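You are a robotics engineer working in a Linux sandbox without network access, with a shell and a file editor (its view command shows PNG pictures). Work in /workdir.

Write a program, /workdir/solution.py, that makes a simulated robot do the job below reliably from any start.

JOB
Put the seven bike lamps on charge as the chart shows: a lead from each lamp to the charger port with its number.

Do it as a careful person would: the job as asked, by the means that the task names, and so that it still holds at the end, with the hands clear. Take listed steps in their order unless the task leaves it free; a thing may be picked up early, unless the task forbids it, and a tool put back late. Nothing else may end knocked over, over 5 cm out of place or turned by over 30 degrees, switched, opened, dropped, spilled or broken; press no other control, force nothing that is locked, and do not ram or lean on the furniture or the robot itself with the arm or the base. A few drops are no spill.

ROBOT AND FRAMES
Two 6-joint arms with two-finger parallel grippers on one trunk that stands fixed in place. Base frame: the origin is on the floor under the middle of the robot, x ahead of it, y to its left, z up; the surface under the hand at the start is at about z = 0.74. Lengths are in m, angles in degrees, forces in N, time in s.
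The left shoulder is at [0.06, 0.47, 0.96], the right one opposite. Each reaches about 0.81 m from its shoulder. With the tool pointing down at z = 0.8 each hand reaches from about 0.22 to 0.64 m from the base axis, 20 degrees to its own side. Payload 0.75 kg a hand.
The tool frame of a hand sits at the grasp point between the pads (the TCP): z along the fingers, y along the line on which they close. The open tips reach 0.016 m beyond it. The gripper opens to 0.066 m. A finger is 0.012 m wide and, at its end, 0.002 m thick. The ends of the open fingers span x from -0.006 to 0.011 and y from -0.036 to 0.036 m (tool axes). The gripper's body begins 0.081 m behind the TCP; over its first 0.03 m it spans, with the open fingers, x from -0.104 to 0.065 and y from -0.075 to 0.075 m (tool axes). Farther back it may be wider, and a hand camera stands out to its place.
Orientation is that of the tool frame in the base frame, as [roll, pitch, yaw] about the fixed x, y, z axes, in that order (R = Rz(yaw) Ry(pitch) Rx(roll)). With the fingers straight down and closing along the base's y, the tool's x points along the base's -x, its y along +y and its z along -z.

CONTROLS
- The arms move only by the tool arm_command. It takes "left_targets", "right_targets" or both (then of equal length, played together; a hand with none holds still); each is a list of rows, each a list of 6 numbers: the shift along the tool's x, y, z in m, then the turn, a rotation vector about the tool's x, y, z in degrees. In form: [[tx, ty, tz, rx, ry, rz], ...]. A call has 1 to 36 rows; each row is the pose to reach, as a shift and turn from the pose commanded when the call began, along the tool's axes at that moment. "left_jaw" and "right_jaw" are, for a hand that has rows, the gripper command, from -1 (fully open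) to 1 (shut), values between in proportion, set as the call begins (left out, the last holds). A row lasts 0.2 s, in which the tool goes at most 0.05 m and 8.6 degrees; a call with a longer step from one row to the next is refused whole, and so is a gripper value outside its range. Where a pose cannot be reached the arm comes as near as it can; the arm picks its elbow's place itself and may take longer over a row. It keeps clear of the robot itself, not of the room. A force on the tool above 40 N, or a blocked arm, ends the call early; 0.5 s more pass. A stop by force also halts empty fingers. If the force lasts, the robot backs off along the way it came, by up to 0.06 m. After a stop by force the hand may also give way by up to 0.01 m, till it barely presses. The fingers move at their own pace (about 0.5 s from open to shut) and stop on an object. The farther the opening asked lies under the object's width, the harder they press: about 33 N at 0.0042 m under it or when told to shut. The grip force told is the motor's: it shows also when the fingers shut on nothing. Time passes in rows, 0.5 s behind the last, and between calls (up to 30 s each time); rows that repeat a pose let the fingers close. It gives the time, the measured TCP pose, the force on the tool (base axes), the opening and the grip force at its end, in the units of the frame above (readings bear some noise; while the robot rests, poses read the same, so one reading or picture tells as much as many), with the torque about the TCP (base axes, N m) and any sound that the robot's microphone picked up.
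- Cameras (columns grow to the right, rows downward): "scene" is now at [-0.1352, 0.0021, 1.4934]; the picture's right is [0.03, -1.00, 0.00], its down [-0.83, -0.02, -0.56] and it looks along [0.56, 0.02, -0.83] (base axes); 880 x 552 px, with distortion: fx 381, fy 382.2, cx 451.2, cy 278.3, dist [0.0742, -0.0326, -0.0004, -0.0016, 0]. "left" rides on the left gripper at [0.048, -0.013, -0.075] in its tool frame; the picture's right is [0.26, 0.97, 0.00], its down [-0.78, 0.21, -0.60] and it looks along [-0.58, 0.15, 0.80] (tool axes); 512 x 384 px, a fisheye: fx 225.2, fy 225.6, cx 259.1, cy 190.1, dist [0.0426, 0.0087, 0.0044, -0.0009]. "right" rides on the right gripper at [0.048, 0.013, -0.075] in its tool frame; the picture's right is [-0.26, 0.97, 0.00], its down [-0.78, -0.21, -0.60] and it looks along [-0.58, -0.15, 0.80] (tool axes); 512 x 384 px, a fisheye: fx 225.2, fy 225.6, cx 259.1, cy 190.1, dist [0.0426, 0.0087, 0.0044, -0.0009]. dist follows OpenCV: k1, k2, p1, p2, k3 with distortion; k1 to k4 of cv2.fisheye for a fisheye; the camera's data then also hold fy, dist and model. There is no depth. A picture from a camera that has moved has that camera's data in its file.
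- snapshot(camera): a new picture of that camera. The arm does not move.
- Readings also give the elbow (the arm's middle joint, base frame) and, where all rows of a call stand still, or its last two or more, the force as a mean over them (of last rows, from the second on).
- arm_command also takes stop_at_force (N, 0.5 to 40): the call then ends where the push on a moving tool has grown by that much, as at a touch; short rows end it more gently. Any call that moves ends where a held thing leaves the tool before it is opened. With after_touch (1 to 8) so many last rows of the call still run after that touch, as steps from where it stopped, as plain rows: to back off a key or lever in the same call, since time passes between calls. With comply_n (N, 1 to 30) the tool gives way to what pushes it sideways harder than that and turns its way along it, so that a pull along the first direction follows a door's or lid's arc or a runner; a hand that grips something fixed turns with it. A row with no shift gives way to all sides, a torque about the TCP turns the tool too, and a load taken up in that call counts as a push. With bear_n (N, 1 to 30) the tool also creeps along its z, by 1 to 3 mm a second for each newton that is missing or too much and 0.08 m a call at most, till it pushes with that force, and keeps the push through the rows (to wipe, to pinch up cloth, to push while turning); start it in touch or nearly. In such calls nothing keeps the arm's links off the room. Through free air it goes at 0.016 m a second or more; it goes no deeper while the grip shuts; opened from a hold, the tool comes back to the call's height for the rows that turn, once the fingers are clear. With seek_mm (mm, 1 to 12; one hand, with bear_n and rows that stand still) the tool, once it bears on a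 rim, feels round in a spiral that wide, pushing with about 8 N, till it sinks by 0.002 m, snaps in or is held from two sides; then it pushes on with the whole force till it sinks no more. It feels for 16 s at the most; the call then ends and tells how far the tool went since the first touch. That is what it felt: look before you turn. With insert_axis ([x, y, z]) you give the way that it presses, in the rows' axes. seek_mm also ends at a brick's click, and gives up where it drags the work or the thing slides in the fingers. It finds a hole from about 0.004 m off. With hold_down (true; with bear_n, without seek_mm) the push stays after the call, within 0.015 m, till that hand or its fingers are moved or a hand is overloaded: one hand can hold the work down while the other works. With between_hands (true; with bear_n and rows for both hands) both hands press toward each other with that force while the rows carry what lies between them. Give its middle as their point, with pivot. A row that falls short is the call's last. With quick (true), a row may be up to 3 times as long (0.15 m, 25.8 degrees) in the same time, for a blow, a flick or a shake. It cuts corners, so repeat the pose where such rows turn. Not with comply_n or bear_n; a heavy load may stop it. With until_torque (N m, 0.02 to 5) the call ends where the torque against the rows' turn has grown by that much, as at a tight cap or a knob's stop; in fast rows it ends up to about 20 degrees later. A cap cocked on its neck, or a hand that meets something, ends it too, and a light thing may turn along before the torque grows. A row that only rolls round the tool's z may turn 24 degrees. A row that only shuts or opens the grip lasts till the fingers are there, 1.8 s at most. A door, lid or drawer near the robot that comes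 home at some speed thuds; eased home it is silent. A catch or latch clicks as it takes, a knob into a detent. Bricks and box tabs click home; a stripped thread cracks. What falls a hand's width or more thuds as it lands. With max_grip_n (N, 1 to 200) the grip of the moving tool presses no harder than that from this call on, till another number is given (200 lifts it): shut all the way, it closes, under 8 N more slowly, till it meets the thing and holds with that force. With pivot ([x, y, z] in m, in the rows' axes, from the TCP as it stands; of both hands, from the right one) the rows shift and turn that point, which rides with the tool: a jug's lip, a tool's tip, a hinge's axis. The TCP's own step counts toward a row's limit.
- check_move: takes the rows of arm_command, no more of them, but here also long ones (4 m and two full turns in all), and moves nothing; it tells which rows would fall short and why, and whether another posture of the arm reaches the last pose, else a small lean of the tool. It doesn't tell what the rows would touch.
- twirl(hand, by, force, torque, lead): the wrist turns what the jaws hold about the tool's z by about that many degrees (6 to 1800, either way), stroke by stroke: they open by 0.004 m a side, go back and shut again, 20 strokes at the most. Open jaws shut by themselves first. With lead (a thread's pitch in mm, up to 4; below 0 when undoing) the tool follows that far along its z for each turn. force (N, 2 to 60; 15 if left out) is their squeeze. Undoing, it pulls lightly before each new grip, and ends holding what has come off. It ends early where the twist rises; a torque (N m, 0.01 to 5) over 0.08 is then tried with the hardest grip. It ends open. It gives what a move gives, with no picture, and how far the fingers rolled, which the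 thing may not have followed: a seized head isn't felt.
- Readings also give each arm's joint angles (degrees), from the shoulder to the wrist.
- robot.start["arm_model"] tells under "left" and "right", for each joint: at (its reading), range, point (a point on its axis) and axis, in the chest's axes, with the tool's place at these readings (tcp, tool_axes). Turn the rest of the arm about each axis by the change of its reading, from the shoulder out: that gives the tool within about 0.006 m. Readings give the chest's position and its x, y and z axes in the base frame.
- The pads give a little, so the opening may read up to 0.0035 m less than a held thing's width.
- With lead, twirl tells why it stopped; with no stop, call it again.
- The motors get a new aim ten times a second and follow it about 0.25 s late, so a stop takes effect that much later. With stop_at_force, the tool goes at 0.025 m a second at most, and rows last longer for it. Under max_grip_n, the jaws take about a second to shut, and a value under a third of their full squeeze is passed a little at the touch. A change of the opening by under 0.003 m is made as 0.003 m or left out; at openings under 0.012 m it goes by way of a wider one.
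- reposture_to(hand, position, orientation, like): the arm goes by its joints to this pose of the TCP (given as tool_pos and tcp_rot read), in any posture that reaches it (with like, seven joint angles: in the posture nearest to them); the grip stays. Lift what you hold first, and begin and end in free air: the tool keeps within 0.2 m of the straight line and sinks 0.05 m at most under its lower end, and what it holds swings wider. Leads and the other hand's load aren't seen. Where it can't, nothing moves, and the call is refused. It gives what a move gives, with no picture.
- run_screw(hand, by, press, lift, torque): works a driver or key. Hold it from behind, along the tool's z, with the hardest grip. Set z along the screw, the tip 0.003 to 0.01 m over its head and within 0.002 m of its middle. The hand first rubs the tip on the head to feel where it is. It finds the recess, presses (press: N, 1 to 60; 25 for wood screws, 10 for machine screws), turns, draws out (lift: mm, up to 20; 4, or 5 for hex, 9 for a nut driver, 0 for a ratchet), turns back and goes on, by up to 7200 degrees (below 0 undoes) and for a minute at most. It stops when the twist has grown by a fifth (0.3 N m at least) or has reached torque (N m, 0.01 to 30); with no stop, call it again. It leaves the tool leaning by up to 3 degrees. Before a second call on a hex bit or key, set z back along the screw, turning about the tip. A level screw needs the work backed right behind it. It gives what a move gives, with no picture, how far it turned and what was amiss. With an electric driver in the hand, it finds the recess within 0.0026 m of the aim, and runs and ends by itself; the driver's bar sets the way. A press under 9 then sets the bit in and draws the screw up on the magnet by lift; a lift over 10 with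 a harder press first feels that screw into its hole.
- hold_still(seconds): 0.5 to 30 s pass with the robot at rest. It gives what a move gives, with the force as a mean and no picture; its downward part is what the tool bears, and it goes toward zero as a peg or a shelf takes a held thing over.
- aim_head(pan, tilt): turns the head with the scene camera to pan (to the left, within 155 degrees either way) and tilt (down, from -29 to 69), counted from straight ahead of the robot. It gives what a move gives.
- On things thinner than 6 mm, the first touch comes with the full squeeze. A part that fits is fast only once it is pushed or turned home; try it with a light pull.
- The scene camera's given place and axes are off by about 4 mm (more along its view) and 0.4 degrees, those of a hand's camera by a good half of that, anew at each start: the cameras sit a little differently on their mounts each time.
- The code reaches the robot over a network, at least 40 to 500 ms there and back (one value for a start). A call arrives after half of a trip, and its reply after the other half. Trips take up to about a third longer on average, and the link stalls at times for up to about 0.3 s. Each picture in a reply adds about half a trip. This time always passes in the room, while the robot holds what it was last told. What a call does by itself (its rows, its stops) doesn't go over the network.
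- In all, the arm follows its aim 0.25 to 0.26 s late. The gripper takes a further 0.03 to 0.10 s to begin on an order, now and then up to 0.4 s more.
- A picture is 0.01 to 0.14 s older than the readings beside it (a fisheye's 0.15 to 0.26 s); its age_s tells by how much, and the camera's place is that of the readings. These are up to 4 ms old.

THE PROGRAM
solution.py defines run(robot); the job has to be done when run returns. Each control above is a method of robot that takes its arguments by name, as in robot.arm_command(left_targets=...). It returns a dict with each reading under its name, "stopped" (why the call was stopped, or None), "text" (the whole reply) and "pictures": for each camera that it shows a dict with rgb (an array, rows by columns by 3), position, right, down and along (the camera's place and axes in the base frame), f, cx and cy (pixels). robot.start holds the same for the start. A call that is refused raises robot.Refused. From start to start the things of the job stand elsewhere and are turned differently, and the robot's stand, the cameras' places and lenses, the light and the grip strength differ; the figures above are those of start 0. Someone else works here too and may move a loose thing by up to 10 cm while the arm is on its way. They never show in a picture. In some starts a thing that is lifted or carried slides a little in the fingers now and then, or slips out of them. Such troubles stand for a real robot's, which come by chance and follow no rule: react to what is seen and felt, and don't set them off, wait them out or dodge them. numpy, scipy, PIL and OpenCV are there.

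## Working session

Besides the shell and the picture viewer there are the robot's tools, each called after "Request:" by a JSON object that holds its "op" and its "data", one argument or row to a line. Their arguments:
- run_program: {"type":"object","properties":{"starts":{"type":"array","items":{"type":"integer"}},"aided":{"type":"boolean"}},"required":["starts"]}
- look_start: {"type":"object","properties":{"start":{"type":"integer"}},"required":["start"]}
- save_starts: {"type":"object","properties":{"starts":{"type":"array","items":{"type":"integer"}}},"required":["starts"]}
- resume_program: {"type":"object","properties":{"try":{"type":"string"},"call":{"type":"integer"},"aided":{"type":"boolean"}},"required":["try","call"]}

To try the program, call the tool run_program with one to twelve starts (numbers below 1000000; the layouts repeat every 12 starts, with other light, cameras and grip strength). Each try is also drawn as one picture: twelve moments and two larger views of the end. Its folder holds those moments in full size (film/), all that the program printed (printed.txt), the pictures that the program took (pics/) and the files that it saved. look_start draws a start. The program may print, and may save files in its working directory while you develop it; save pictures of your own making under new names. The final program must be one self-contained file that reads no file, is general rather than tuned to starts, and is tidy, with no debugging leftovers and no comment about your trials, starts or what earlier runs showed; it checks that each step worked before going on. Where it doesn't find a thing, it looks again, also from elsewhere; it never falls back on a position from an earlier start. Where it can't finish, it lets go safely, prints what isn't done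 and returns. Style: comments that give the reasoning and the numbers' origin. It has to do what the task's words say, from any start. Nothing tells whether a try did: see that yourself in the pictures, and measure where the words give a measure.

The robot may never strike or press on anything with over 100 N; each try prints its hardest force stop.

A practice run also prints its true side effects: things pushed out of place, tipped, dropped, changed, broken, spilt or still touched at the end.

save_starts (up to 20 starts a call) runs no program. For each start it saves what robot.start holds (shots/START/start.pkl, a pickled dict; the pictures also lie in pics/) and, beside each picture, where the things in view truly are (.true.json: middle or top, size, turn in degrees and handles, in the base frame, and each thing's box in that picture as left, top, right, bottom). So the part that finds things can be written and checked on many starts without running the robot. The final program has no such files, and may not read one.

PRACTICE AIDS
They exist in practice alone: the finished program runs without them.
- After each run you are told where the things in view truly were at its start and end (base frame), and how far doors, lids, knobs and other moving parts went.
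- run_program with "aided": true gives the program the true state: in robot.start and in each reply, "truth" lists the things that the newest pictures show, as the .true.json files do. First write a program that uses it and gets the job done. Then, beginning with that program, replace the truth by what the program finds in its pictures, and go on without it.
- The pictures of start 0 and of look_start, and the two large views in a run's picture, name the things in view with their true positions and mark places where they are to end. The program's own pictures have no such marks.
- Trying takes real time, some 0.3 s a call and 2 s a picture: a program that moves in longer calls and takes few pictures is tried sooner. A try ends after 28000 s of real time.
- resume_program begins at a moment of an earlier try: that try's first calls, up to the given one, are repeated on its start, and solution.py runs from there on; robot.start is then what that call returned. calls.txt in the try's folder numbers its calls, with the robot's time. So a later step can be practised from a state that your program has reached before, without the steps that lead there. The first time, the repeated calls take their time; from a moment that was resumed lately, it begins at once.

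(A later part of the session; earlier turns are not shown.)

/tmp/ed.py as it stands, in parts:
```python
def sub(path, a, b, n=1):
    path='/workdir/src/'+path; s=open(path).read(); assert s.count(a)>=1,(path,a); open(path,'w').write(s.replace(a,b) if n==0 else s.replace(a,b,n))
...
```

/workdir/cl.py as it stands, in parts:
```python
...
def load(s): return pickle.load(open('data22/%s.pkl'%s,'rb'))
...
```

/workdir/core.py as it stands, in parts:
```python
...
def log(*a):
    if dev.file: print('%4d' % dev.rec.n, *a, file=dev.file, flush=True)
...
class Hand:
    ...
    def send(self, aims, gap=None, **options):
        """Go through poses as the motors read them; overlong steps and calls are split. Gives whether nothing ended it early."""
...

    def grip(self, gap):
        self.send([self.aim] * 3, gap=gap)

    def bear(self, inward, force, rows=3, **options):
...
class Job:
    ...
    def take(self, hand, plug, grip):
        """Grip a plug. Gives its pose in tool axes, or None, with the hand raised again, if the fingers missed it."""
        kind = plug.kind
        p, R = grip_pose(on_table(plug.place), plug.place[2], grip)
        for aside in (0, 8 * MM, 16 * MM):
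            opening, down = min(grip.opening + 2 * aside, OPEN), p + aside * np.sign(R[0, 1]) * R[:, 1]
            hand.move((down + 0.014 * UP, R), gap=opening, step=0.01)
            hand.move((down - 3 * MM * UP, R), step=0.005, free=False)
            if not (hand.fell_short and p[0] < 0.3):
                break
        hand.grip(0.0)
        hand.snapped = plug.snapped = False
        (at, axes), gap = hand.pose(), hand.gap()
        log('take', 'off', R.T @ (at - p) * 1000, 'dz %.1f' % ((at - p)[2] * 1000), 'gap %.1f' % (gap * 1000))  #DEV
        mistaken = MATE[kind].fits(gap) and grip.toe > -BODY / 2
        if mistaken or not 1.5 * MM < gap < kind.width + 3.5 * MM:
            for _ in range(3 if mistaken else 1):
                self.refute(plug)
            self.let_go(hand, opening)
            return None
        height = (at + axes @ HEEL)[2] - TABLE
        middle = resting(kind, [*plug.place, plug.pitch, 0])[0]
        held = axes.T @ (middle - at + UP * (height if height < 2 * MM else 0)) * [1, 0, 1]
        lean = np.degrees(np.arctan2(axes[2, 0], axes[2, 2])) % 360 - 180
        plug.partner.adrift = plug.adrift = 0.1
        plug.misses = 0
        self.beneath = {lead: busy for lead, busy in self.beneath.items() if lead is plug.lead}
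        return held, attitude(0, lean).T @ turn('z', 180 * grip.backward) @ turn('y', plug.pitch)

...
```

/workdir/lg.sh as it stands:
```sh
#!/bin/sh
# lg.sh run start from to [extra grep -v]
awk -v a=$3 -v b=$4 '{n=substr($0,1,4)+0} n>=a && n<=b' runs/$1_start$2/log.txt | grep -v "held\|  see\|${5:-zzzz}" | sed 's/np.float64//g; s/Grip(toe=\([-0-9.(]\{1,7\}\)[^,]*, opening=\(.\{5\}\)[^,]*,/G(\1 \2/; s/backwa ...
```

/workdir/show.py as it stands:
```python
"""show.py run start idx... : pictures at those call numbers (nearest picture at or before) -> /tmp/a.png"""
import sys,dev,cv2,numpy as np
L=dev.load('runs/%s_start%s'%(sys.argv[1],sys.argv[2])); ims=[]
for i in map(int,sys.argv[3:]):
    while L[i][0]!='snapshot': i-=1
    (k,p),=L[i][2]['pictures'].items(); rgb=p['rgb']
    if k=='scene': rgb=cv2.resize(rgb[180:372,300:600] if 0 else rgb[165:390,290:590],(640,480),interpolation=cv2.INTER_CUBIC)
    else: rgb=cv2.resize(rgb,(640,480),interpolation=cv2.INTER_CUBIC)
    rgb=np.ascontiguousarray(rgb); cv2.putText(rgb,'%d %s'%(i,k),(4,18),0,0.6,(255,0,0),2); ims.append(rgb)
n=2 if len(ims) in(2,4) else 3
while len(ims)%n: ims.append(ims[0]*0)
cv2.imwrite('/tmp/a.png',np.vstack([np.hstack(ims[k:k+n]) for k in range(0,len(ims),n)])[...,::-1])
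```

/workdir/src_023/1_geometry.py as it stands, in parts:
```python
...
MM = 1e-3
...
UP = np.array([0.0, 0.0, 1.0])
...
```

```bash
cd /workdir && for s in 115 116 117 118 119 120 122 123 124 125; do echo "== $s"; tac runs/023_start$s/log.txt | sed '/HOIST white/q' | tac | grep -E 'ready|connect|moved|take|shift|NUDGE|clear' | cut -c1-125 | sed 's/array//g; s/Grip.*//' | awk '{printf "%s |", $0} END {print ""}' | tr -s ' ' | cut -c1-900; done
```

```text
== 115
 397 moved white wide [392.4 12. 0. ] [391.4 18.8 -7.6] 0.93 | 397 moved small flat [362.4 -38. 0. ] [407.1 -80.1 -12.8] 0.85 | 397 ready? white wide [([391.4, 18.8, -7.6]), ([407.1, -80.1, -12.8])] False False False | 397 == connect white wide socket 4 attempt 0 t 658.3 real 3182 | 402 clear [0. 0. 0. 0. 0. 0. 0. 0. 0.] | 405 take off [-1.9 1.3 0.1] dz 0.6 gap 16.8 | 421 == connect small flat socket 13 attempt 0 t 693.3 real 3335 | 425 clear [57.6 30.5 12. 73.6 47.2 23.3 81.8 60.5 35. ] | 428 take off [-1. 1.6 0. ] dz 0.3 gap 11.9 |
== 116
 389 moved white wide [398. 0. 0.] [402.9 5.3 -12.4] 0.92 | 389 moved small flat [368. -50. 0.] [410.5 -43.9 -7.7] 0.88 | 389 ready? white wide [([402.9, 5.3, -12.4]), ([410.5, -43.9, -7.7])] False False False | 389 == connect small flat socket 13 attempt 0 t 673.1 real 3207 | 394 clear [0.6 0.6 0.6 0.6 0.6 0.6 0.6 0.6 0.6] | 397 take off [0.7 1.2 0. ] dz -0.2 gap 11.9 | 424 == connect white wide socket 4 attempt 0 t 742.0 real 3565 | 426 moved white wide [402.9 5.6 -12.5] [409.9 -10.1 61.7] 0.87 | 428 clear [0. 0. 0. 0. 0. 0. 0. 0. 0.] | 431 take off [-2.5 -4.4 0.6] dz 0.5 gap 17.0 |
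== 117
 392 moved white wide [402.4 12. 0. ] [410. 17.8 -11.1] 0.93 | 392 moved small flat [372.4 -38. 0. ] [419.2 -41.1 -11. ] 0.90 | 392 ready? white wide [([410. , 17.8, -11.1]), ([419.2, -41.1, -11. ])] False False False | 392 == connect small flat socket 13 attempt 0 t 727.1 real 3285 | 397 clear [0.2 0.2 0.2 0.2 0.2 0.2 0.2 0.2 0.2] | 400 take off [-1.5 -0. 0.5] dz -0.1 gap 11.8 | 416 == connect white wide socket 4 attempt 0 t 768.2 real 3463 | 418 moved white wide [409.8 17.8 -11.2] [417.8 3.6 69.2] 0.88 | 420 clear [0. 0. 0. 0. 0. 0. 0. 0. 0.] | 423 take off [-3.1 3.2 1.2] dz 0.2 gap 16.8 |
== 118
 375 moved white wide [399.8 12. 0. ] [409.5 1.7 -1.1] 0.87 | 375 moved small flat [369.8 -38. 0. ] [424.4 -46.1 -49.2] 0.93 | 375 ready? white wide [([409.5, 1.7, -1.1]), ([424.4, -46.1, -49.2])] False False False | 375 == connect small flat socket 13 attempt 0 t 591.6 real 2833 | 380 clear [0. 0. 0. 0. 0. 0. 0. 0. 0.] | 383 take off [ 0.5 1.2 -0.4] dz 0.2 gap 11.7 | 399 == connect white wide socket 4 attempt 0 t 627.0 real 3041 | 401 moved white wide [411.2 1.7 -1.8] [414.7 -26.9 73. ] 0.86 | 403 clear [20.4 20.4 17.1 16. 16. 14.3 10.4 10.4 10.1] | 406 take off [-2.9 5. 1.3] dz 0.1 gap 16.8 |
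== 119
 391 moved white wide [397.8 -12. 0. ] [397. -2.8 -16.8] 0.94 | 391 moved small flat [367.8 -62. 0. ] [404. -53.2 -11.9] 0.90 | 391 ready? white wide [([397. , -2.8, -16.8]), ([404. , -53.2, -11.9])] False False False | 391 == connect small flat socket 13 attempt 0 t 735.6 real 3376 | 396 clear [0. 0. 0. 0. 0. 0. 0. 0. 0.] | 399 take off [-0.4 2.7 0.7] dz -0.6 gap 11.8 | 415 == connect white wide socket 4 attempt 0 t 777.4 real 3554 | 417 moved white wide [396.6 -2.3 -17. ] [402.1 -17.5 52.4] 0.90 | 419 clear [0. 0. 0. 0. 0. 0. 0. 0. 0.] | 422 take off [-1.3 -1. 0.7] dz -0.2 gap 16.8 |
== 120
 411 moved white wide [394.1 0. 0. ] [396.4 6.3 -11.7] 0.91 | 411 moved small flat [364.1 -50. 0. ] [393.9 -37.3 -7.1] 0.80 | 411 ready? white wide [([396.4, 6.3, -11.7]), ([393.9, -37.3, -7.1])] False False False | 411 == connect small flat socket 13 attempt 0 t 678.8 real 3414 | 416 clear [0. 0. 0. 0. 0. 0. 0. 0. 0.] | 419 take off [-1. 0.2 1. ] dz -0.7 gap 11.7 | 435 == connect white wide socket 4 attempt 0 t 714.4 real 3579 | 437 moved white wide [396.8 6.6 -11.1] [403.2 -6.9 62.5] 0.89 | 439 clear [0. 0. 0. 0. 0. 0. 0. 0. 0.] | 442 take off [-1.1 -5.5 0.7] dz -0.2 gap 16.9 |
== 122
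 466 moved white wide [400.3 0. 0. ] [404.1 8.8 -13.2] 0.92 | 466 moved small flat [370.3 -50. 0. ] [411.8 -43.4 -11.1] 0.91 | 466 ready? white wide [([404.1, 8.8, -13.2]), ([411.8, -43.4, -11.1])] False False False | 466 == connect small flat socket 13 attempt 0 t 916.9 real 4005 | 471 clear [0. 0. 0. 0. 0. 0. 0. 0. 0.] | 474 take off [-2.7 0.6 1. ] dz -0.2 gap 12.1 | 490 == connect white wide socket 4 attempt 0 t 961.5 real 4176 | 492 moved white wide [404.1 7.9 -17.5] [412. -6.3 67.6] 0.90 | 494 clear [0. 0. 0. 0. 0. 0. 0. 0. 0.] | 497 take off [-1.1 4.2 0.3] dz 0.2 gap 16.8 |
== 123
 459 moved white wide [410.6 0. 0. ] [415.1 5.2 -12.3] 0.90 | 459 moved small flat [380.6 -50. 0. ] [433.7 -54.4 -16.7] 0.85 | 459 ready? white wide [([415.1, 5.2, -12.3]), ([433.7, -54.4, -16.7])] False False False | 459 == connect small flat socket 13 attempt 0 t 745.3 real 3558 | 464 clear [0. 0. 0. 0. 0. 0. 0. 0. 0.] | 467 take off [-3.6 0.2 0.7] dz 0.3 gap 11.8 | 483 == connect white wide socket 4 attempt 0 t 782.7 real 3742 | 485 moved white wide [415.3 5.2 -11.9] [418. -18.7 61.8] 0.91 | 487 clear [0. 0. 0. 0. 0. 0. 0. 0. 0.] | 490 take off [-0.5 6.1 -0.1] dz 0.3 gap 16.8 |
== 124
 450 moved white wide [401.7 12. 0. ] [405.6 19. -19.4] 0.92 | 450 moved small flat [371.7 -38. 0. ] [409.5 -24.2 -9.7] 0.92 | 450 ready? white wide [([405.6, 19. , -19.4]), ([409.5, -24.2, -9.7])] False False False | 450 == connect small flat socket 13 attempt 0 t 768.6 real 3560 | 455 clear [0. 0. 0. 0. 0. 0. 0. 0. 0.] | 458 take off [-0.5 1.8 -0.3] dz 0.4 gap 11.9 | 474 == connect white wide socket 4 attempt 0 t 806.7 real 3735 | 476 moved white wide [406. 19.8 -20. ] [417. 2.6 67.1] 0.90 | 478 clear [0. 0. 0. 0. 0. 0. 0. 0. 0.] | 481 take off [-2. 0.8 0.3] dz 0.5 gap 17.0 |
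== 125
 544 moved white wide [396.9 12. 0. ] [400.7 12.9 -17. ] 0.93 | 544 moved small flat [366.9 -38. 0. ] [410.1 -38.7 -12.9] 0.91 | 544 ready? white wide [([400.7, 12.9, -17. ]), ([410.1, -38.7, -12.9])] False False False | 544 == connect small flat socket 13 attempt 0 t 951.1 real 4824 | 549 clear [0. 0. 0. 0. 0. 0. 0. 0. 0.] | 552 take off [-1.6 2.8 0.2] dz 0.3 gap 11.8 | 568 == connect white wide socket 4 attempt 0 t 988.0 real 5004 | 570 moved white wide [401.5 12.7 -17.4] [413.4 3.4 71.5] 0.89 | 572 clear [0. 0. 0. 0. 0. 0. 0. 0. 0.] | 575 take off [-1.4 2.2 0.2] dz 0.3 gap 16.7 |
```

```bash
cd /workdir && cat > tk.py <<'E'
import sys,dev as D,numpy as np,re
run=sys.argv[1]
for s in sys.argv[2:]:
    L=D.load('runs/%s_start%s'%(run,s)); o=[]
    for l in open('runs/%s_start%s/log.txt'%(run,s)):
        if ' take off' in l:
            n=int(l.split()[0])
            while not any(k.endswith('_jaw') for k in L[n][1]): n-=1
            side='left' if 'left_targets' in L[n][1] else 'right'
            f=[np.array(L[k][2][side+'_wrist_force']) for k in (n-2,n-1,n)]
            o.append('%.0f/%.0f/%.0f%s'%(f[0][2],f[1][2],f[2][2],'!'+str(L[n][2][side+'_tool_pos'])+str(f[2]) if L[n][2]['stopped'] else ''))
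    print(s,' '.join(o)); del L
E
python tk.py 023 116 124 125; python tk.py 025 102 110 113; grep -B3 -A3 'passed its limit' runs/023_start124/log.txt | cut -c1-250
```

```text
116 2/18/15 2/21/15 1/11/6 1/17/12 1/14/13 1/12/11 2/14/18 1/9/12 1/8/6 2/11/9 3/5/5 2/10/11 1/7/7 1/11/12 2/14/14 1/14/12 1/12/13 2/8/4
124 1/11/11 2/15/11 1/21/9 2/10/6 2/8/6 -3/10/9 2/11/6 2/5/4 1/15/13 2/8/5 2/11/12 2/10/11 2/17/13 2/14/10 1/5/3 1/6/4 2/9/7 2/9/9 2/13/10 2/8/6 1/9/6
125 1/9/8 2/4/5 2/5/6 2/8/9 1/6/4 2/9/8 1/15/15 2/12/10 2/10/8 1/11/10 1/6/6 2/2/4 2/6/9 2/5/5 2/2/3 1/5/4 0/1/4 1/1/3 1/14/14 1/10/11 3/16/13 1/7/7 1/6/5
102 0/14/14 1/16/19 1/10/12 1/21/26 2/19/20 1/20/20 0/10/17 2/17/21 2/15/12 1/15/11 2/15/16 2/24/20 1/21/20 1/23/18 2/15/19 1/20/6![0.4075, 0.444, 0.7573][-0.6  0.1  5.9] 1/12/10 1/18/20 2/24/22 2/17/16 2/17/14
110 2/11/8 2/14/12 2/16/16 2/17/16 2/26/26 2/21/7![0.4122, 0.4392, 0.7571][-2.5 -0.5  6.9] 3/25/21 2/22/22 1/19/24 3/24/-1![0.3922, 0.4329, 0.7572][ 0.9  0.1 -1.1] 2/20/17 2/18/15 2/24/22 2/6/8 1/13/16 2/20/15 2/26/22 2/13/17 2/22/20 2/15/15 2/22/19 1/14/9
113 1/15/11 2/20/5![0.4763, 0.396, 0.7578][-2.7  0.3  4.9] 1/19/16 2/20/20 1/20/7![0.3914, 0.4435, 0.7577][-1.7  0.3  6.8] 2/19/17 2/19/21 1/15/15 1/23/17 2/25/23 2/27/2![0.3864, 0.375, 0.7576][0.2 0.4 2.3] 3/26/20 3/13/12 1/15/17 1/17/12 2/19/16 2/19/17 1/16/18 1/20/20 2/16/17 0/21/18 2/16/19
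 140    clear [66.4 47.2 31.3 63.6 38.7 22.8 69.4 52.7 37.1 41.3 20.6 10.1 34.3 16.8  8.7  0.   0.   0.  17.6 17.6 17.6] Grip(toe=np.float64(-0.024), opening=0.025800000000000003, lean=18, backward=False)
 143 take off [-1.6 -5.8 -0.2] dz 0.7 gap 2.7
 143 spot 0.8 [441.7 188.    0. ]
 144    STOP left stopped in row 8 (left hand): the force on the tool passed its limit at 42 N (the readings are from after the 
 148 == connect round socket 8 attempt 1 t 262.5 real 1180
 150 view 0.428 0.155 be(390,360,-12)0.68 be(402,418,-9)0.82 rd(391,362,-8)0.90 rd(473,143,-40)0.90 we(414,-69,3)0.84 we(419,-112,0)0.67 st(414,-70,1)0.85 st(419,-111,2)0.80 be(390,360,-11)0.68 st(414,-70,2)0.85 we(419,-112,1)0.65
 152 view 0.358 0.155 be(391,359,-12)0.65 be(403,418,-9)0.80 rd(391,362,-7)0.88 rd(473,143,-40)0.89 be(390,360,-10)0.66
```

```bash
cd /workdir && for s in 115 116 117 118 119 120 122 123 124 125; do echo "== $s"; sed -n '/CHECK/,$p' runs/023_start$s/log.txt | grep -E 'sitting black wide [01]|DOUBT|regrip|DRIVE|END' | cut -c1-80 | tr -s ' ' | awk '{printf "%s |", $0} END {print ""}' | cut -c1-600; done; python show.py 023 116 $(sed -n '/CHECK/,$p' runs/023_start116/log.txt | grep 'sitting black wide 0' | awk '{print $1}')
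```

```text
== 115
 454 sitting black wide 1 match 0.66 [ 0.4 0.4 0. -1. 0.1] | 457 sitting black wide 0 match 0.38 [ 0.4 -0.2 0.1 -0.5 -2.2] | 461 DOUBTFUL black wide 0 | 463 sitting black wide 0 match 0.75 [ 0.8 0.2 0.1 -0.6 -1.2] | 465 END 14 sim 751 real 3616 |
== 116
 456 sitting black wide 1 match 0.58 [ 0.3 0.5 0. -0.8 -0.8] | 459 sitting black wide 0 match 0.40 [-0.2 -0. 0. -0.7 -1.2] | 463 DOUBTFUL black wide 0 | 465 sitting black wide 0 match 0.75 [ 0.5 0.6 0. -1.1 -0.6] | 467 END 14 sim 806 real 3844 |
== 117
 449 sitting black wide 1 match 0.57 [ 3.2 0.6 0. -0.4 -2.9] | 452 sitting black wide 0 match 0.44 [ 0.7 -0.3 0.1 -0.6 -5.6] | 456 DOUBTFUL black wide 1 | 458 sitting black wide 1 match 0.60 [ 1.6 1.2 0.2 -1.7 -3.5] | 461 regrip gap 16.8 [ 5. 1.8 10.9] | 462 DRIVE 11 no [-10. -0.1 0.2] [-12.5, 1.7, 3.9] up -0.3 | 463 DRIVE 14 no [-10.3 0.1 0.3] [-19.5, 4.4, 3.9] up -0.3 | 464 DRIVE 17 no [-10.6 0.4 0.6] [-23.8, 4.2, 11.0] up -0.3 | 465 DRIVE 20 no [-11.6 0.3 0.7] [-24.2, 4.3, 10.8] up -0.1 | 466 DRIVE 23 no [-10.8 0.2 1. ] [0.4, 1.2, -5.7] up 0.3 | 467 DRIVE 26 no [-11.9 -0.2 1.6] [-0.3, -0.7,
== 118
 434 sitting black wide 1 match 0.64 [ 0.3 0.3 0. -0.9 -0.6] | 437 sitting black wide 0 match 0.43 [ 0.4 -0.5 0.1 -0.8 -1.2] | 441 DOUBTFUL black wide 0 | 443 sitting black wide 0 match 0.80 [ 0.4 0.3 0. -0.9 -0.7] | 445 END 14 sim 693 real 3370 |
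== 119
 447 sitting black wide 1 match 0.60 [-0.2 0.5 0. -0.8 -1.1] | 450 sitting black wide 0 match 0.37 [ 0.3 -0.2 0.1 -0.7 -0.7] | 454 DOUBTFUL black wide 0 | 456 sitting black wide 0 match 0.71 [ 0.3 0.2 0. -0.8 -0.6] | 458 END 14 sim 846 real 3810 |
== 120
 468 sitting black wide 1 match 0.65 [ 0.9 0.4 0.1 -0.5 0.2] | 471 sitting black wide 0 match 0.51 [ 0.2 -0.4 0.1 -1. -2.5] | 475 DOUBTFUL round 9 | 479 END 14 sim 774 real 3846 |
== 122
 522 sitting black wide 1 match 0.63 [ 0.5 0.4 0. -0.9 -1.1] | 525 sitting black wide 0 match 0.34 [ 0.1 -1. 0.1 -0.8 -1.9] | 529 DOUBTFUL black wide 0 | 531 sitting black wide 0 match 0.76 [ 0.7 0.5 0. -1. -1. ] | 533 END 14 sim 1036 real 4534 |
== 123
 514 sitting black wide 1 match 0.64 [ 0.3 0.1 0. -0.9 -0.2] | 517 sitting black wide 0 match 0.38 [-0.1 -0.3 0.1 -0.7 -1.2] | 521 DOUBTFUL small flat 13 | 527 regrip gap 11.8 [ 3. -0.9 9.9] | 528 DRIVE 11 no [-5. -0.4 1. ] [-14.5, -2.9, 0.5] up -0.2 | 529 DRIVE 14 no [-5.2 -0.4 1.3] [-19.5, -2.1, 1.8] up 0.4 | 530 DRIVE 17 no [-5.3 -0.3 1.5] [-19.8, -0.8, -1.6] up 1.3 | 531 DRIVE 20 no [-5.8 -0.2 1.6] [-20.6, -1.2, -3.4] up 2.3 | 532 DRIVE 23 no [-5.9 -0.2 1.6] [-21.0, -0.2, -7.0] up 3.4 | 533 DRIVE 26 no [-6.1 -0.2 1.7] [-23.4, -1.0, -7.6] up 4.0 | 538 DOUBTFUL small flat 12 | 541 DOUBTFUL b
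== 124
 507 sitting black wide 1 match 0.62 [ 1. 0.7 0. -0.8 -0.1] | 510 sitting black wide 0 match 0.35 [ 3.8 1.2 0.1 -1.2 -7.7] | 514 DOUBTFUL black wide 0 | 516 sitting black wide 0 match 0.61 [ 3.6 0.4 0. -1.2 -9.2] | 519 regrip gap 16.7 [ 1. 3.6 10. ] | 520 DRIVE 11 no [-10. 0.7 1.3] [-16.5, 5.6, 0.7] up -0.3 | 521 DRIVE 14 no [-10.4 0.7 1.6] [-23.8, 8.0, 0.5] up 0.5 | 522 DRIVE 17 no [-10.7 0.7 1.7] [-22.5, 6.5, 0.0] up 1.5 | 523 DRIVE 20 no [-11.4 0.4 1.9] [-25.2, 4.0, -2.8] up 2.7 | 524 DRIVE 23 no [-13.2 0.4 1.2] [-28.7, 5.0, -5.5] up 3.9 | 525 DRIVE 26 no [-13.1 0.5 0.9] [-5.1, 2.9, 3.0] up
== 125
 600 sitting black wide 1 match 0.66 [-0.3 0.6 0. -0.5 -0.5] | 603 sitting black wide 0 match 0.40 [-0.1 0. 0.1 -0.9 -1.4] | 607 DOUBTFUL black wide 0 | 609 sitting black wide 0 match 0.80 [ 0.4 0.5 0. -1. -0.9] | 611 END 14 sim 1047 real 5226 |
```

View /tmp/a.png

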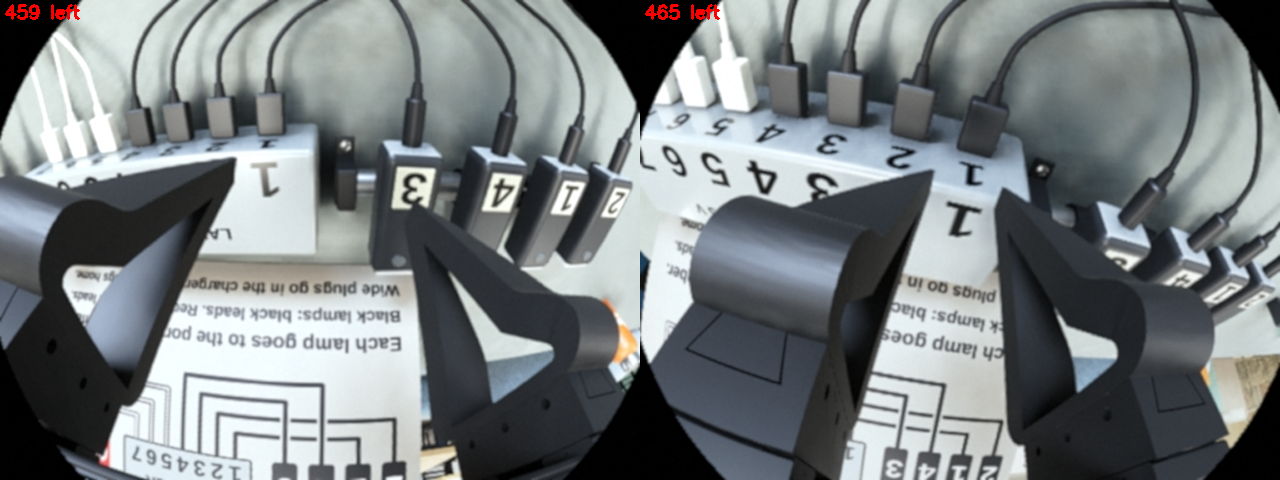

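```bash
cd /workdir && ./lg.sh 023 122 220 290 'see|sitting|DRIVE|PROBE|SEEK|HEARD|pull|again|lean ' | cut -c1-170;  python show.py 023 122 231 233 258 262 264 266
```

```text
 221 take off [-1.3  1.2  0.2] dz 0.2 gap 16.8
 221 spot 8.8 [400.3  24.    0. ]
 222 HOIST black wide 0 True
 231 view 0.396 -0.260 be(401,21,-10)0.87 be(408,-40,-12)0.62 rd(399,-37,-3)0.64 rd(408,-38,-7)0.92 st(380,-300,-29)0.85 be(408,-40,-10)0.65
 233 view 0.326 -0.260 we(449,-170,1)0.89 st(379,-299,-29)0.92 st(450,-169,1)0.83 st(450,-169,1)0.84
 235 view 0.396 -0.170 be(401,22,-8)0.90 rd(408,-38,-8)0.95 we(450,-170,1)0.93 st(377,-298,-30)0.93
 237 view 0.396 -0.350 st(376,-297,-27)0.92
 237    moved round [370.3 -26.    0. ] [408.2 -37.6  -7.8] 0.95
 237    moved white wide [ 396.5 -260.4  -27.9] [ 449.8 -170.4    0.9] 0.93
 239 view 0.401 0.022 be(401,21,-8)0.90 rd(409,-38,-9)0.96 we(448,-171,-0)0.83 we(464,-49,10)0.89 st(450,-173,-2)0.83 st(465,-50,10)0.84 st(473,-90,10)0.82 st(465,-50,10)
 239 ready? black wide [array([400.8,  21.2,  -7.7]), array([409.2, -37.9,  -8.8])] False False False
 239 == connect black wide socket 3 attempt 0 t 479.6 real 2095
 241 view 0.401 0.021 be(401,21,-7)0.92 rd(409,-38,-8)0.97 we(449,-171,-0)0.81 we(464,-49,10)0.89 st(449,-172,-2)0.83 st(465,-50,10)0.86 st(473,-90,10)0.86 st(465,-50,10)
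 241 lean 3.0911255740448924 28
 244 hover left black wide G((0.008 0.032 lean=28, False) match 0.75 [-0.2  0.1  0.6] at [400.9  21.4  -6.5] [0. 0.] [3, 16, 17]
 244    clear [0. 0. 0. 0. 0. 0. 0. 0. 0.] G((0.008 0.032 lean=28, False)
 247 take off [-3.8  0.6  1.3] dz 0.7 gap 16.8
 256   PROBE no [-2.8  0.9  0.2] 4.6s
 257    HEARD snap
 257   DRIVE 11 snap [-9.3 -0.2  0.3] [-5.8, -3.2, -2.0] up 0.0
 261   sitting black wide 3 match 0.70 [-0.   0.9  0.  -0.8  0.2]
 263 plan [('b', 0.01, 4), ('w', -0.05, 6), ('w', -0.17, 7), ('w', 0.53, 5)]
 263 == connect round socket 9 attempt 0 t 522.9 real 2256
 265 view 0.409 -0.038 rd(419,-49,9)0.91 we(449,-171,-1)0.86 we(466,-49,10)0.91 st(449,-172,-1)0.87 st(466,-49,10)0.87 st(473,-90,11)0.89 st(466,-49,10)0.86 st(449,-172,-
 265    moved round [409.  -37.6  -8.2] [419.4 -49.1   9.2] 0.91
 265 lean inf 12
 265 -- shift ['round'] None t 525.8
 268 hover right round G(0.005 0.020 lean=18, False) match 0.77 [-0.6 -0.2 -0.2] at [418.8 -49.3   9.1] [0. 0.] [4, 5, 13, 18, 19]
 268    clear [ 25.   25.   25.   25.8  25.8  25.8  38.6  38.6  38.6  28.1  28.1  28.1  74.1  74.1  74.  155.8 155.8 155.6 181.4 181.4 181.4] G((0.005 0.025 lean=18, Fals
 269 SETBACK a round plug is hemmed in
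 269 RESTART black wide
 272   sitting black wide 3 match 0.73 [ 0.   0.6  0.  -0.9 -0.1]
 275   regrip gap 16.8 [ 1.3  0.8 11.1]
 276   pull 1 [-7.6 -0.3  0.1]
 277    HEARD pop
 277   pull 6 [22.3 16.   5.8]
 277 spot 12.7 [400.3  60.    0. ]
 278 HOIST black wide 0 True
 287 view 0.460 -0.049 be(403,65,-11)0.81 rd(406,11,-9)0.90 we(450,-171,-2)0.89 we(465,-49,11)0.91 st(449,-173,-3)0.90 st(466,-50,11)0.87 st(473,-90,11)0.92 st(466,-50,11
 287    moved black wide [400.3  60.    0. ] [403.   65.4 -11.4] 0.81
 287    moved round [370.3  10.    0. ] [405.8  10.9  -9. ] 0.90
 287 plan [('b', 0.07, 4), ('w', -0.05, 6), ('w', -0.17, 7), ('w', 0.53, 5)]
 289 view 0.403 0.065 be(403,65,-11)0.72 rd(405,11,-9)0.93 we(449,-171,-1)0.85 st(450,-173,-3)0.86 be(405,13,-4)0.61 st(450,-173,-3)0.86
 289 ready? black wide [array([403.3,  65.2, -11.3]), array([405. ,  11.2,  -9.4])] False False False
 289 == connect black wide socket 3 attempt 0 t 583.3 real 2514
```

View /tmp/a.png

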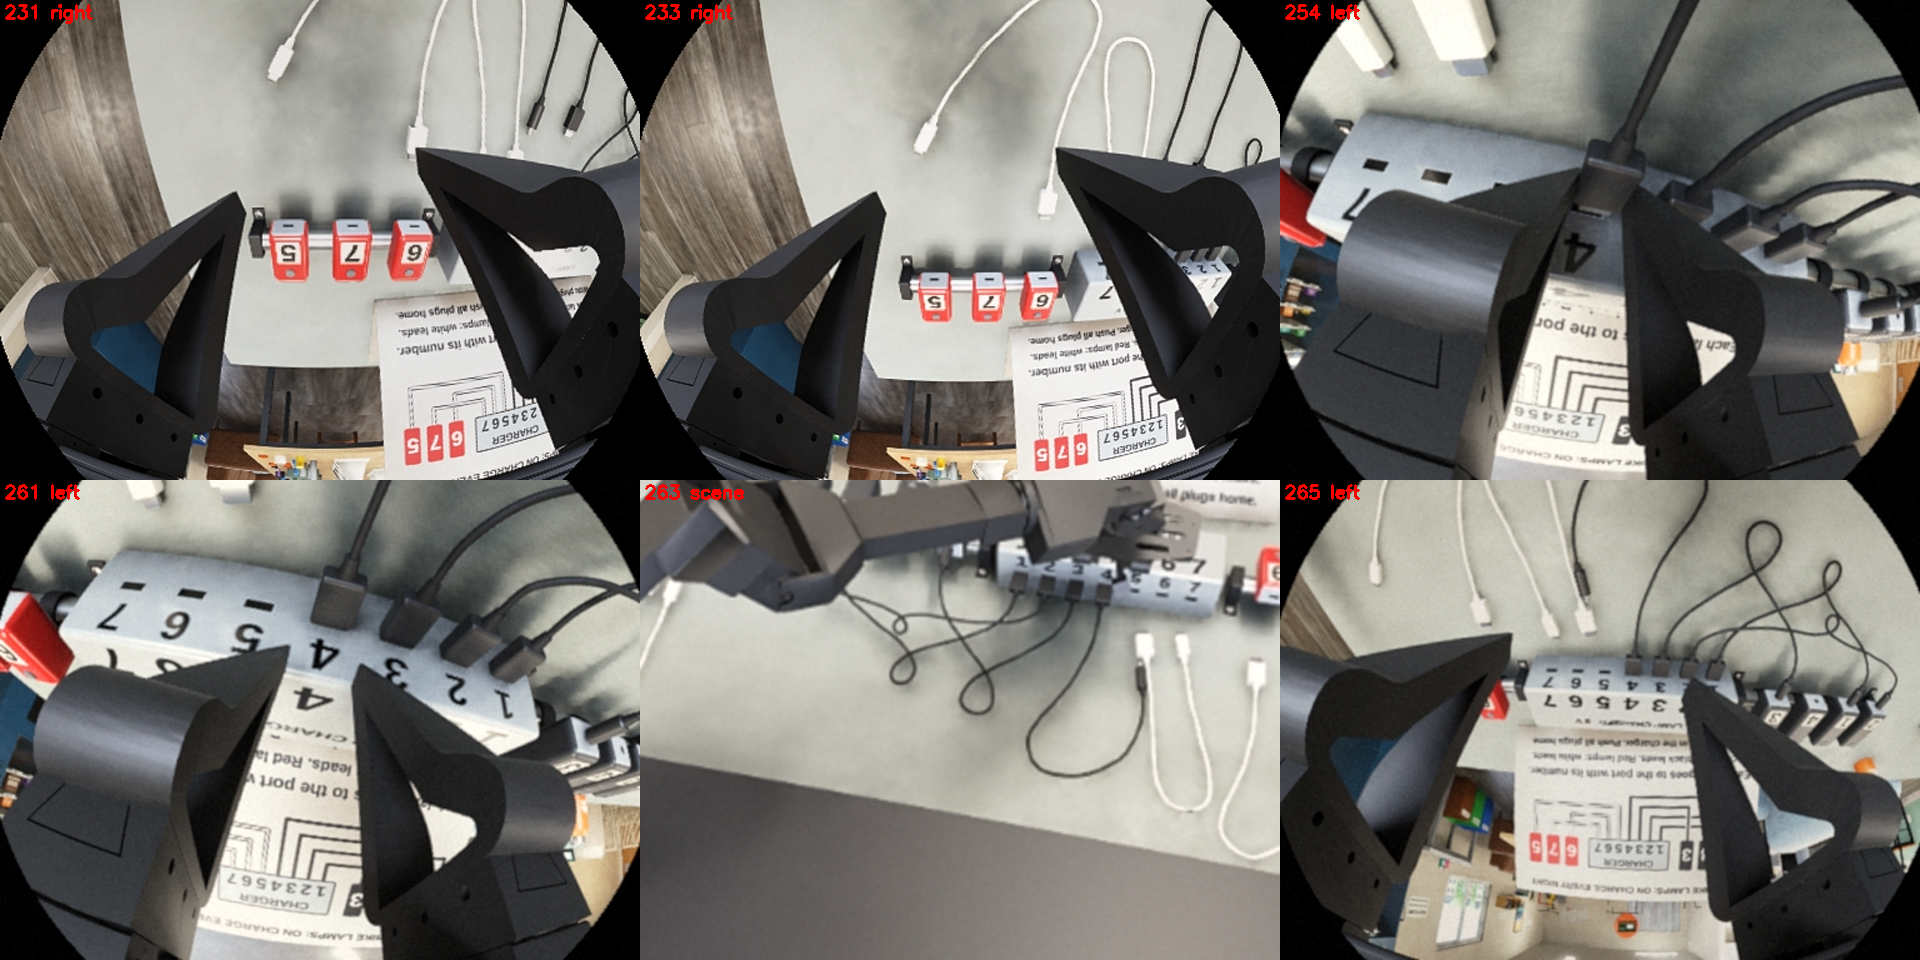

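```bash
cd /workdir && cat > /tmp/e.py <<'E'
from ed import *
sub(H,'''    def grip(self, gap):
        self.send([self.aim] * 3, gap=gap)
''','''    def grip(self, gap, lift=0):
        p, R = self.aim
        self.send([(p + lift * UP, R)] * 3, gap=gap)
''')
sub(J,"""        hand.grip(0.0)
        hand.snapped = plug.snapped = False
""","""        hand.grip(0.0, lift=np.clip((hand.reply[hand.side + '_wrist_force'][2] - 12) * 0.2, 0, 2.5) * MM)
        hand.snapped = plug.snapped = False
""")
E
python /tmp/e.py; sh build.sh; cat src/1_geometry.py src/2_outlines.py src/3_station.py
```

```text
import collections
import contextlib
import copy
import functools
import itertools
import re
import types
import numpy as np
import cv2
from scipy.optimize import least_squares, linear_sum_assignment
from scipy.spatial.transform import Rotation

#DEVLIB
N = dev.start_number(); LIMIT = 5700  #DEV
VAR = {}  #DEV
MM = 1e-3
TABLE = 0.74

# ---------------------------------------------------------------- geometry
def turn(axis, degrees):
    c, s = np.cos(np.radians(degrees)), np.sin(np.radians(degrees))
    return np.array({'x': [[1, 0, 0], [0, c, -s], [0, s, c]],
                     'y': [[c, 0, s], [0, 1, 0], [-s, 0, c]],
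                     'z': [[c, -s, 0], [s, c, 0], [0, 0, 1]]}[axis])

def from_rotvec(degrees):
    return cv2.Rodrigues(np.radians(np.asarray(degrees, float)))[0]

def to_rotvec(R):
    return Rotation.from_matrix(R).as_rotvec(degrees=True)

def nearest_rotation(matrix):
    u, _, vt = np.linalg.svd(matrix)
    return u @ vt

def attitude(heading, lean):
    return turn('z', heading) @ turn('y', -lean) @ np.diag([-1.0, 1.0, -1.0])

def between(poses, step, degrees):
    """Poses along the straight legs through `poses` (the first left out), no farther apart than given."""
    for (pa, Ra), (pb, Rb) in zip(poses, poses[1:]):
        swing = to_rotvec(Ra.T @ Rb)
        n = int(max(1, np.ceil(np.linalg.norm(pb - pa) / step), np.ceil(np.linalg.norm(swing) / degrees)))
        for i in range(1, n + 1):
            yield pa + (pb - pa) * i / n, Ra @ from_rotvec(swing * i / n)

def heading_vector(heading):
    return turn('z', heading)[:, 0]

def wrap(degrees):
    return (degrees + 180.0) % 360.0 - 180.0

UP = np.array([0.0, 0.0, 1.0])
SHOULDER = {'left': np.array([0.06, 0.47, 0.96]), 'right': np.array([0.06, -0.47, 0.96])}
UPPER_ARM, CRANK, FOREARM, WRIST = 0.306, 11.31, 0.300, 0.200

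def forward(side, q):
    base = turn('z', q[0])
    elbow = SHOULDER[side] + base @ turn('y', q[1] + CRANK)[:, 2] * UPPER_ARM
    fore = base @ turn('y', q[1] + q[2])
    R = fore @ turn('z', q[3]) @ turn('y', q[4]) @ turn('z', q[5])
    return elbow + fore[:, 2] * FOREARM + R[:, 2] * WRIST, R

def inverse(side, p, R):
    w = p - R[:, 2] * WRIST - SHOULDER[side]
    azimuth = np.degrees(np.arctan2(w[1], w[0]))
    e = np.arccos(np.clip((w @ w - UPPER_ARM ** 2 - FOREARM ** 2) / (2 * UPPER_ARM * FOREARM), -1, 1))
    s = np.arctan2(np.hypot(w[0], w[1]), w[2]) - np.arctan2(FOREARM * np.sin(e), UPPER_ARM + FOREARM * np.cos(e))
    e, s = np.degrees(e), np.degrees(s)
    M = (turn('z', azimuth) @ turn('y', s + e)).T @ R
    wrist = np.degrees([np.arctan2(M[1, 2], M[0, 2]), np.arccos(np.clip(M[2, 2], -1, 1)), np.arctan2(M[2, 1], -M[2, 0])])
    return np.r_[azimuth, s - CRANK, e + CRANK, wrist]

class Camera:
    def __init__(self, picture):
        self.rgb = picture['rgb']
        self.grey = self.rgb.astype(np.float32).mean(2)
        self.shade = {False: cv2.GaussianBlur(self.grey, (0, 0), 0.6), True: -cv2.GaussianBlur(self.rgb.min(2).astype(np.float32), (0, 0), 0.6)}
        self.brightest = np.percentile(-self.shade[True], 99.9)
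        self.clear = np.ones_like(self.grey)
        self.p = np.array(picture['position'], float)
        self.R = nearest_rotation(np.array([picture['right'], picture['down'], picture['along']], float).T)
        self.f = np.array([picture['f'], picture['fy']])
        self.c = np.array([picture['cx'], picture['cy']])
        self.k = np.array(picture['dist'], float)
        self.fisheye = picture['model'] == 'fisheye'

    def placed(self, p, R):
        other = copy.copy(self)
        other.p, other.R = p, R
        return other

    def _lens(self, X):
        k = self.k
        if self.fisheye:
            r = np.hypot(X[..., 0], X[..., 1]) + 1e-12
            t = np.arctan2(r, X[..., 2])
            t2 = t * t
            gain = t * (1 + t2 * (k[0] + t2 * (k[1] + t2 * (k[2] + t2 * k[3])))) / r
            return X[..., :2] * gain[..., None] * self.f + self.c
        x, y = X[..., 0] / X[..., 2], X[..., 1] / X[..., 2]
        r2 = np.minimum(x * x + y * y, 2.2)
        gain = 1 + r2 * (k[0] + r2 * (k[1] + r2 * k[4]))
        return np.stack([x * gain + 2 * k[2] * x * y + k[3] * (r2 + 2 * x * x),
                         y * gain + k[2] * (r2 + 2 * y * y) + 2 * k[3] * x * y], -1) * self.f + self.c

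    def project(self, P):
        return self._lens((np.asarray(P, float) - self.p) @ self.R)

    def rays(self, uv):
        uv = np.asarray(uv, float)
        m, k = (uv - self.c) / self.f, self.k
        if self.fisheye:
            d = np.linalg.norm(m, axis=-1) + 1e-12
            t = d
            for _ in range(10):
                t2 = t * t
                t = d / (1 + t2 * (k[0] + t2 * (k[1] + t2 * (k[2] + t2 * k[3]))))
            v = np.concatenate([m * (np.sin(t) / d)[..., None], np.cos(t)[..., None]], -1)
        else:
            v = np.concatenate([m, np.ones_like(m[..., :1])], -1)
            for _ in range(10):
                v[..., :2] += (uv - self._lens(v)) / self.f
        return v @ self.R.T

    def on_plane(self, uv, point, normal):
        v = self.rays(uv)
        return self.p + v * (((point - self.p) @ normal) / (v @ normal))[..., None]

    def sample(self, P, image=None, outside=0):
        uv = self.project(P).astype(np.float32)
        return cv2.remap(self.grey if image is None else image, uv[..., 0], uv[..., 1], cv2.INTER_LINEAR, borderValue=outside)

# ---------------------------------------------------------------- outlines
def silhouette(camera, solids, p, R):
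    """Points along the outline of a union of convex solids: (model points, outward normals in the picture, solid's index)."""
    hulls = []
    for cloud in solids:
        uv = camera.project(p + cloud @ R.T)
        ring = cv2.convexHull(uv.astype(np.float32), returnPoints=False)[:, 0]
        ring = np.r_[ring, ring[0]]
        side = np.diff(uv[ring], axis=0)
        length = np.linalg.norm(side, axis=1) + 1e-9
        hulls.append((cloud[ring], uv[ring], np.stack([side[:, 1], -side[:, 0]], 1) / length[:, None], np.r_[0, np.cumsum(length)]))
    spacing = sum(h[3][-1] for h in hulls) / 110
    parts = []
    for k, (corners, uv, normals, run) in enumerate(hulls):
        s = np.arange(spacing / 2, run[-1], spacing)
        i = np.searchsorted(run, s) - 1
        t = ((s - run[i]) / (run[i + 1] - run[i]))[:, None]
        at = uv[i] + t * (uv[i + 1] - uv[i])
        free = np.ones(len(s), bool)
        for other in hulls[:k] + hulls[k + 1:]:
            free &= np.einsum('nma,ma->nm', at[:, None] - other[1][None, :-1], other[2]).max(1) > 0.8
        parts.append(((corners[i] + t * (corners[i + 1] - corners[i]))[free], normals[i][free], np.full(free.sum(), k)))
    return [np.concatenate(column) for column in zip(*parts)]

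def fit_outline(camera, shade, outline, pose, guess, spread, rounds, faint, pull=0.01):
    """Pose numbers for which the outline runs from low `shade` inside to high outside."""
    rng = np.random.default_rng(0)
    guess, spread = np.array(guess, float), np.array(spread, float)
    x, root = guess, np.diag(spread)
    for round_ in range(rounds):
        if round_ % 2 == 0:
            points, normals, weights = outline(*pose(x))
            def pixels(x):
                p, R = pose(x)
                return camera.project(p + points @ R.T)
            x0, base = x, pixels(x)
            slope = np.stack([(pixels(x + d) - base).ravel() for d in np.diag(spread) * 0.1]) / (0.1 * spread[:, None])
            near = np.round(base + 4 * normals).astype(int).clip(0, np.array(shade.shape[::-1]) - 1)
            level = faint(np.percentile(np.abs(shade[near[:, 1], near[:, 0]]), 65))
        tries = np.vstack([x, x + rng.standard_normal((400 if round_ < 2 else 150, len(x))) @ root])
        uv = base + ((tries - x0) @ slope).reshape(len(tries), -1, 2)
        reach = np.clip(0.6 * np.linalg.norm(root @ slope) / np.sqrt(2 * len(base)), 1.0, 3.0)
        inner, outer = (cv2.remap(shade, (uv + s * reach * normals).astype(np.float32), None, cv2.INTER_LINEAR) for s in (-1, 1))
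        edge = (outer - inner) / np.hypot(outer - inner, level)
        match = edge @ weights / weights.sum()
        best = np.argsort(pull * (((tries - guess) / spread) ** 2).sum(1) - match)[:20]
        rank = np.linspace(1, 0.1, 20) ** 2
        x = rank @ tries[best] / rank.sum()
        root = np.linalg.cholesky(np.cov(tries[best].T) * 1.3 + 0.1 * root.T @ root).T
    return x, match[best[0]]

def finger_outline(gap):
    t = np.linspace(0, 1, 14)[:, None]
    rear, front = np.array([8.1, gap / 2 / MM + 0.1, 16.5]), np.array([-1.8, gap / 2 / MM - 0.2, 15.9])
    corners = [rear + 25 * np.array([0.2, 0.43, -1]), rear, front, front + 25 * np.array([-0.34, 0.09, -1])]
    edges = [a + (b - a) * (0.08 + 0.84 * t) for a, b in zip(corners, corners[1:])]
    return [edge * [1, side, 1] * MM for side in (1, -1) for edge in edges]

def find_mount(camera, gap):
    """`camera` is given in tool axes. Its shift (mm, own axes) that puts the fingers where it sees them."""
    edges = finger_outline(gap)
    normals = []
    for k, edge in enumerate(edges):
        along = np.gradient(camera.project(edge), axis=0)
        normals.append((-1 if k < 3 else 1) * along[:, ::-1] * [1, -1] / np.linalg.norm(along, axis=1)[:, None])
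    points, normals = np.vstack(edges), np.vstack(normals)
    shift, match = fit_outline(camera, cv2.GaussianBlur(camera.grey, (0, 0), 0.7), lambda p, R: (points, normals, np.ones(len(points))),
                                  lambda x: (-camera.R @ x * MM, np.eye(3)), [0, 0, 0], [1.6, 1.6, 3.5], rounds=10, faint=lambda ground: 0.35 * ground + 2, pull=0.003)
    return camera.R @ shift, match

def finger_solids(gap):
    wedge = [(8.1, 0, 16.4), (-1.8, 0, 16), (8.1, 1, 16.4), (-1.8, 1, 16), (21, 4, -50), (21, 28, -50), (-24, 4, -50), (-24, 9, -50)]
    root = [(x, y, z) for x, z in ((20, -38), (26, -43), (29, -50), (29, -80), (-30, -80), (-22, -50)) for y in (5, 28)]
    return [(np.array(solid) + [0, gap / 2 / MM, 0]) * [1, side, 1] * MM for solid in (wedge, root) for side in (1, -1)]

def cover(camera, solids, p, R, grow):
    """The pixels that the solids hide, widened by `grow` pixels."""
    mask = np.zeros(camera.grey.shape, np.uint8)
    for cloud in solids:
        between = (cloud[:, None] + cloud[None]).reshape(-1, 3) / 2 if len(cloud) < 20 else cloud
        ring = cv2.convexHull(np.round(camera.project(p + between @ R.T) * 16).astype(np.int32))
        cv2.fillConvexPoly(mask, ring, 1, shift=4)
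    return cv2.dilate(mask, cv2.getStructuringElement(cv2.MORPH_ELLIPSE, (2 * grow + 1,) * 2))

def open_view(camera, gap):
    """1 where a hand's picture shows the room, 0 on its fingers and outside the fisheye's circle."""
    v, u = np.indices(camera.grey.shape)
    inside = np.hypot(u - camera.c[0], v - camera.c[1]) < 1.12 * camera.f[0]
    return (inside & (cover(camera, finger_solids(gap), np.zeros(3), np.eye(3), 1) == 0)).astype(np.float32)

# ---------------------------------------------------------------- station
PORT_Z, LAMP_Z = 30 * MM, 52 * MM
PORTS = np.array([[0, (3 - k) * 32 * MM, PORT_Z] for k in range(7)])
LAMPS = np.array([[0, y * MM, LAMP_Z] for y in (360, 300, 240, 180, -180, -240, -300)])
DIGITS = PORTS + np.array([[0, y, z] for y, z in ((.2, 18.7), (.5, 19), (-.5, 19.3), (-.5, 19.2), (.2, 19.6), (.4, 19.1), (-.2, 21.1))]) * MM
MARKS = np.vstack([PORTS, LAMPS, DIGITS])
MARK_SIZE = np.array([[13, 5.5]] * 7 + [[5.5, 5.5]] * 4 + [[9.5, 4]] * 3 + [[10, 14]] * 7) * MM

class Station:
    def __init__(self, x, y, heading):
        self.origin, self.heading = np.array([x, y, TABLE]), heading
        self.R = turn('z', heading)
        self.inward = self.R[:, 0]

    def world(self, local):
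        return self.origin + np.asarray(local, float) @ self.R.T

    def local(self, world):
        return (np.asarray(world, float) - self.origin) @ self.R

def dark_marks(camera, station, margin, step=0.5 * MM):
    Y, Z = np.meshgrid(np.arange(-0.33 - margin, 0.39 + margin, step), np.arange(0.016 - margin, 0.070 + margin, step))
    face = camera.sample(station.world(np.stack([np.zeros_like(Y), Y, Z], -1)))
    size = int(10 * MM / step) | 1
    ground = cv2.morphologyEx(face, cv2.MORPH_CLOSE, np.ones((size, size), np.uint8))
    shade = face / np.maximum(ground, 1)
    count, labels, stats, _ = cv2.connectedComponentsWithStats(((shade < 0.62) & (ground > 35)).astype(np.uint8))
    found = []
    for i in range(1, count):
        x, y, w, h, area = stats[i]
        if not (2 * MM < w * step < 19 * MM and 1.5 * MM < h * step < 21 * MM):
            continue
        box = np.s_[max(y - 5, 0):y + h + 5, max(x - 5, 0):x + w + 5]
        blob = (labels[box] == i).astype(np.uint8)
        rim = cv2.dilate(blob, np.ones((5, 5), np.uint8))
        ring = cv2.dilate(rim, np.ones((3, 3), np.uint8)) > rim
        if np.percentile(face[box][ring], 8) < 0.62 * np.median(ground[box][blob > 0]):
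            continue
        weight = rim * np.clip(0.85 - shade[box], 0, 0.5)
        centre = [0, (weight * Y[box]).sum() / weight.sum(), (weight * Z[box]).sum() / weight.sum()]
        found.append(np.r_[camera.project(station.world(centre)), w * step, h * step])
    return np.array(found).reshape(-1, 4)

def find_station(camera):
    """The station in the scene camera's picture, and a score, which is 9 to 15 with all of it in view."""
    step, across = 2 * MM, np.array([0, MM, 0])
    X, Y = np.meshgrid(np.arange(0.36, 0.80, step), np.arange(-0.55, 0.60, step), indexing='ij')
    ground = cv2.morphologyEx(camera.grey, cv2.MORPH_CLOSE, np.ones((5, 5), np.uint8))
    shade = 1 - camera.grey / np.maximum(ground, 40)
    rgb = camera.rgb.astype(np.float32)
    red = np.clip((rgb[..., 0] - rgb[..., 1:].max(2) - 15) / 40, 0, 1)
    # Dark sockets with light between them; the red lamps' tops tell that row from the rows of print near it.
    tops = LAMPS[4:] + [50 * MM, 0, 14 * MM]
    probes = [(shade, 1, PORTS), (shade, 1, LAMPS), (shade, -1, PORTS - 10 * MM * UP), (red, 1.5, tops)]
    for side in (across, -across):
        probes += [(shade, -0.5, PORTS + 16 * side), (shade, -0.5, LAMPS + 10 * side), (red, -0.75, tops + 30 * side)]
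    layers = [(weight * camera.sample(np.stack([X, Y, np.full_like(X, TABLE + points[0, 2])], -1), image), points) for image, weight, points in probes]
    best = (-np.inf,)
    for heading, scale in itertools.product(np.arange(-15, 15.1, 1.0), (0.97, 0.985, 1, 1.015, 1.03)):
        score = sum(cv2.warpAffine(layer, np.float32([[1, 0, -y / step], [0, 1, -x / step]]), X.shape[::-1])
                    for layer, points in layers for x, y, _ in scale * points @ turn('z', heading).T)
        i = np.unravel_index(score.argmax(), score.shape)
        best = max(best, (score[i], X[i], Y[i], heading, scale))

    smooth, steps = cv2.GaussianBlur(shade, (0, 0), 0.7), np.array([MM, MM, 0.2, 0.003])
    def lightness(s):
        return 1 - camera.sample(Station(*s[:3]).world(PORTS[3] + (MARKS[None, :14] - PORTS[3]) * s[3]), smooth)[0].astype(float)
    def slopes(s):
        return np.stack([(lightness(s + d) - lightness(s - d)) / (2 * d.sum()) for d in np.diag(steps)], 1)
    x, y, heading, scale = least_squares(lightness, best[1:], slopes, x_scale=steps).x
    # A row that looks too long is nearer than the camera's given tilt makes it.
    return Station(*(camera.p[:2] + ([x, y] - camera.p[:2]) / scale), heading), best[0]

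class Numbers:
    """Keeps the sharpest view of each lamp's label and each port's digit, and matches them."""
    def __init__(self, station):
        v, u = np.mgrid[23:-24:-1, 18:-19:-1] * 0.5 * MM
        labels = [lamp + np.stack([21 * MM + 1.37 * v, 1.37 * u, 14 * MM + 0 * u], -1) for lamp in LAMPS]
        digits = [port + np.stack([0 * u, u, 19.3 * MM + v], -1)[6:-6, 6:-6] for port in PORTS]
        self.grids = [station.world(grid) for grid in labels + digits]
        self.patches, self.sharpness = [None] * 14, np.zeros(14)

    def see(self, camera):
        for k, grid in enumerate(self.grids):
            a, b, c = camera.project(grid[[15, 16, 15], [12, 12, 13]])
            sharpness = np.linalg.svd([b - a, c - a])[1][1]
            if sharpness > self.sharpness[k] and camera.sample(grid[4:-4, 5:-5], camera.clear).min() > 0.5:
                self.patches[k], self.sharpness[k] = cv2.GaussianBlur(camera.sample(grid), (0, 0), 1.0), sharpness

    def read(self):
        """The port of each lamp, and the lamps whose match is in doubt."""
        match = np.array([[0 if label is None or digit is None else cv2.matchTemplate(label, digit, cv2.TM_CCOEFF_NORMED).max()
                           for digit in self.patches[7:]] for label in self.patches[:7]])
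        ports = linear_sum_assignment(-match)[1]
        self.match = match
        return ports, [k for k, port in enumerate(ports) if match[k, port] < max(0.75, match[k].max())]
```

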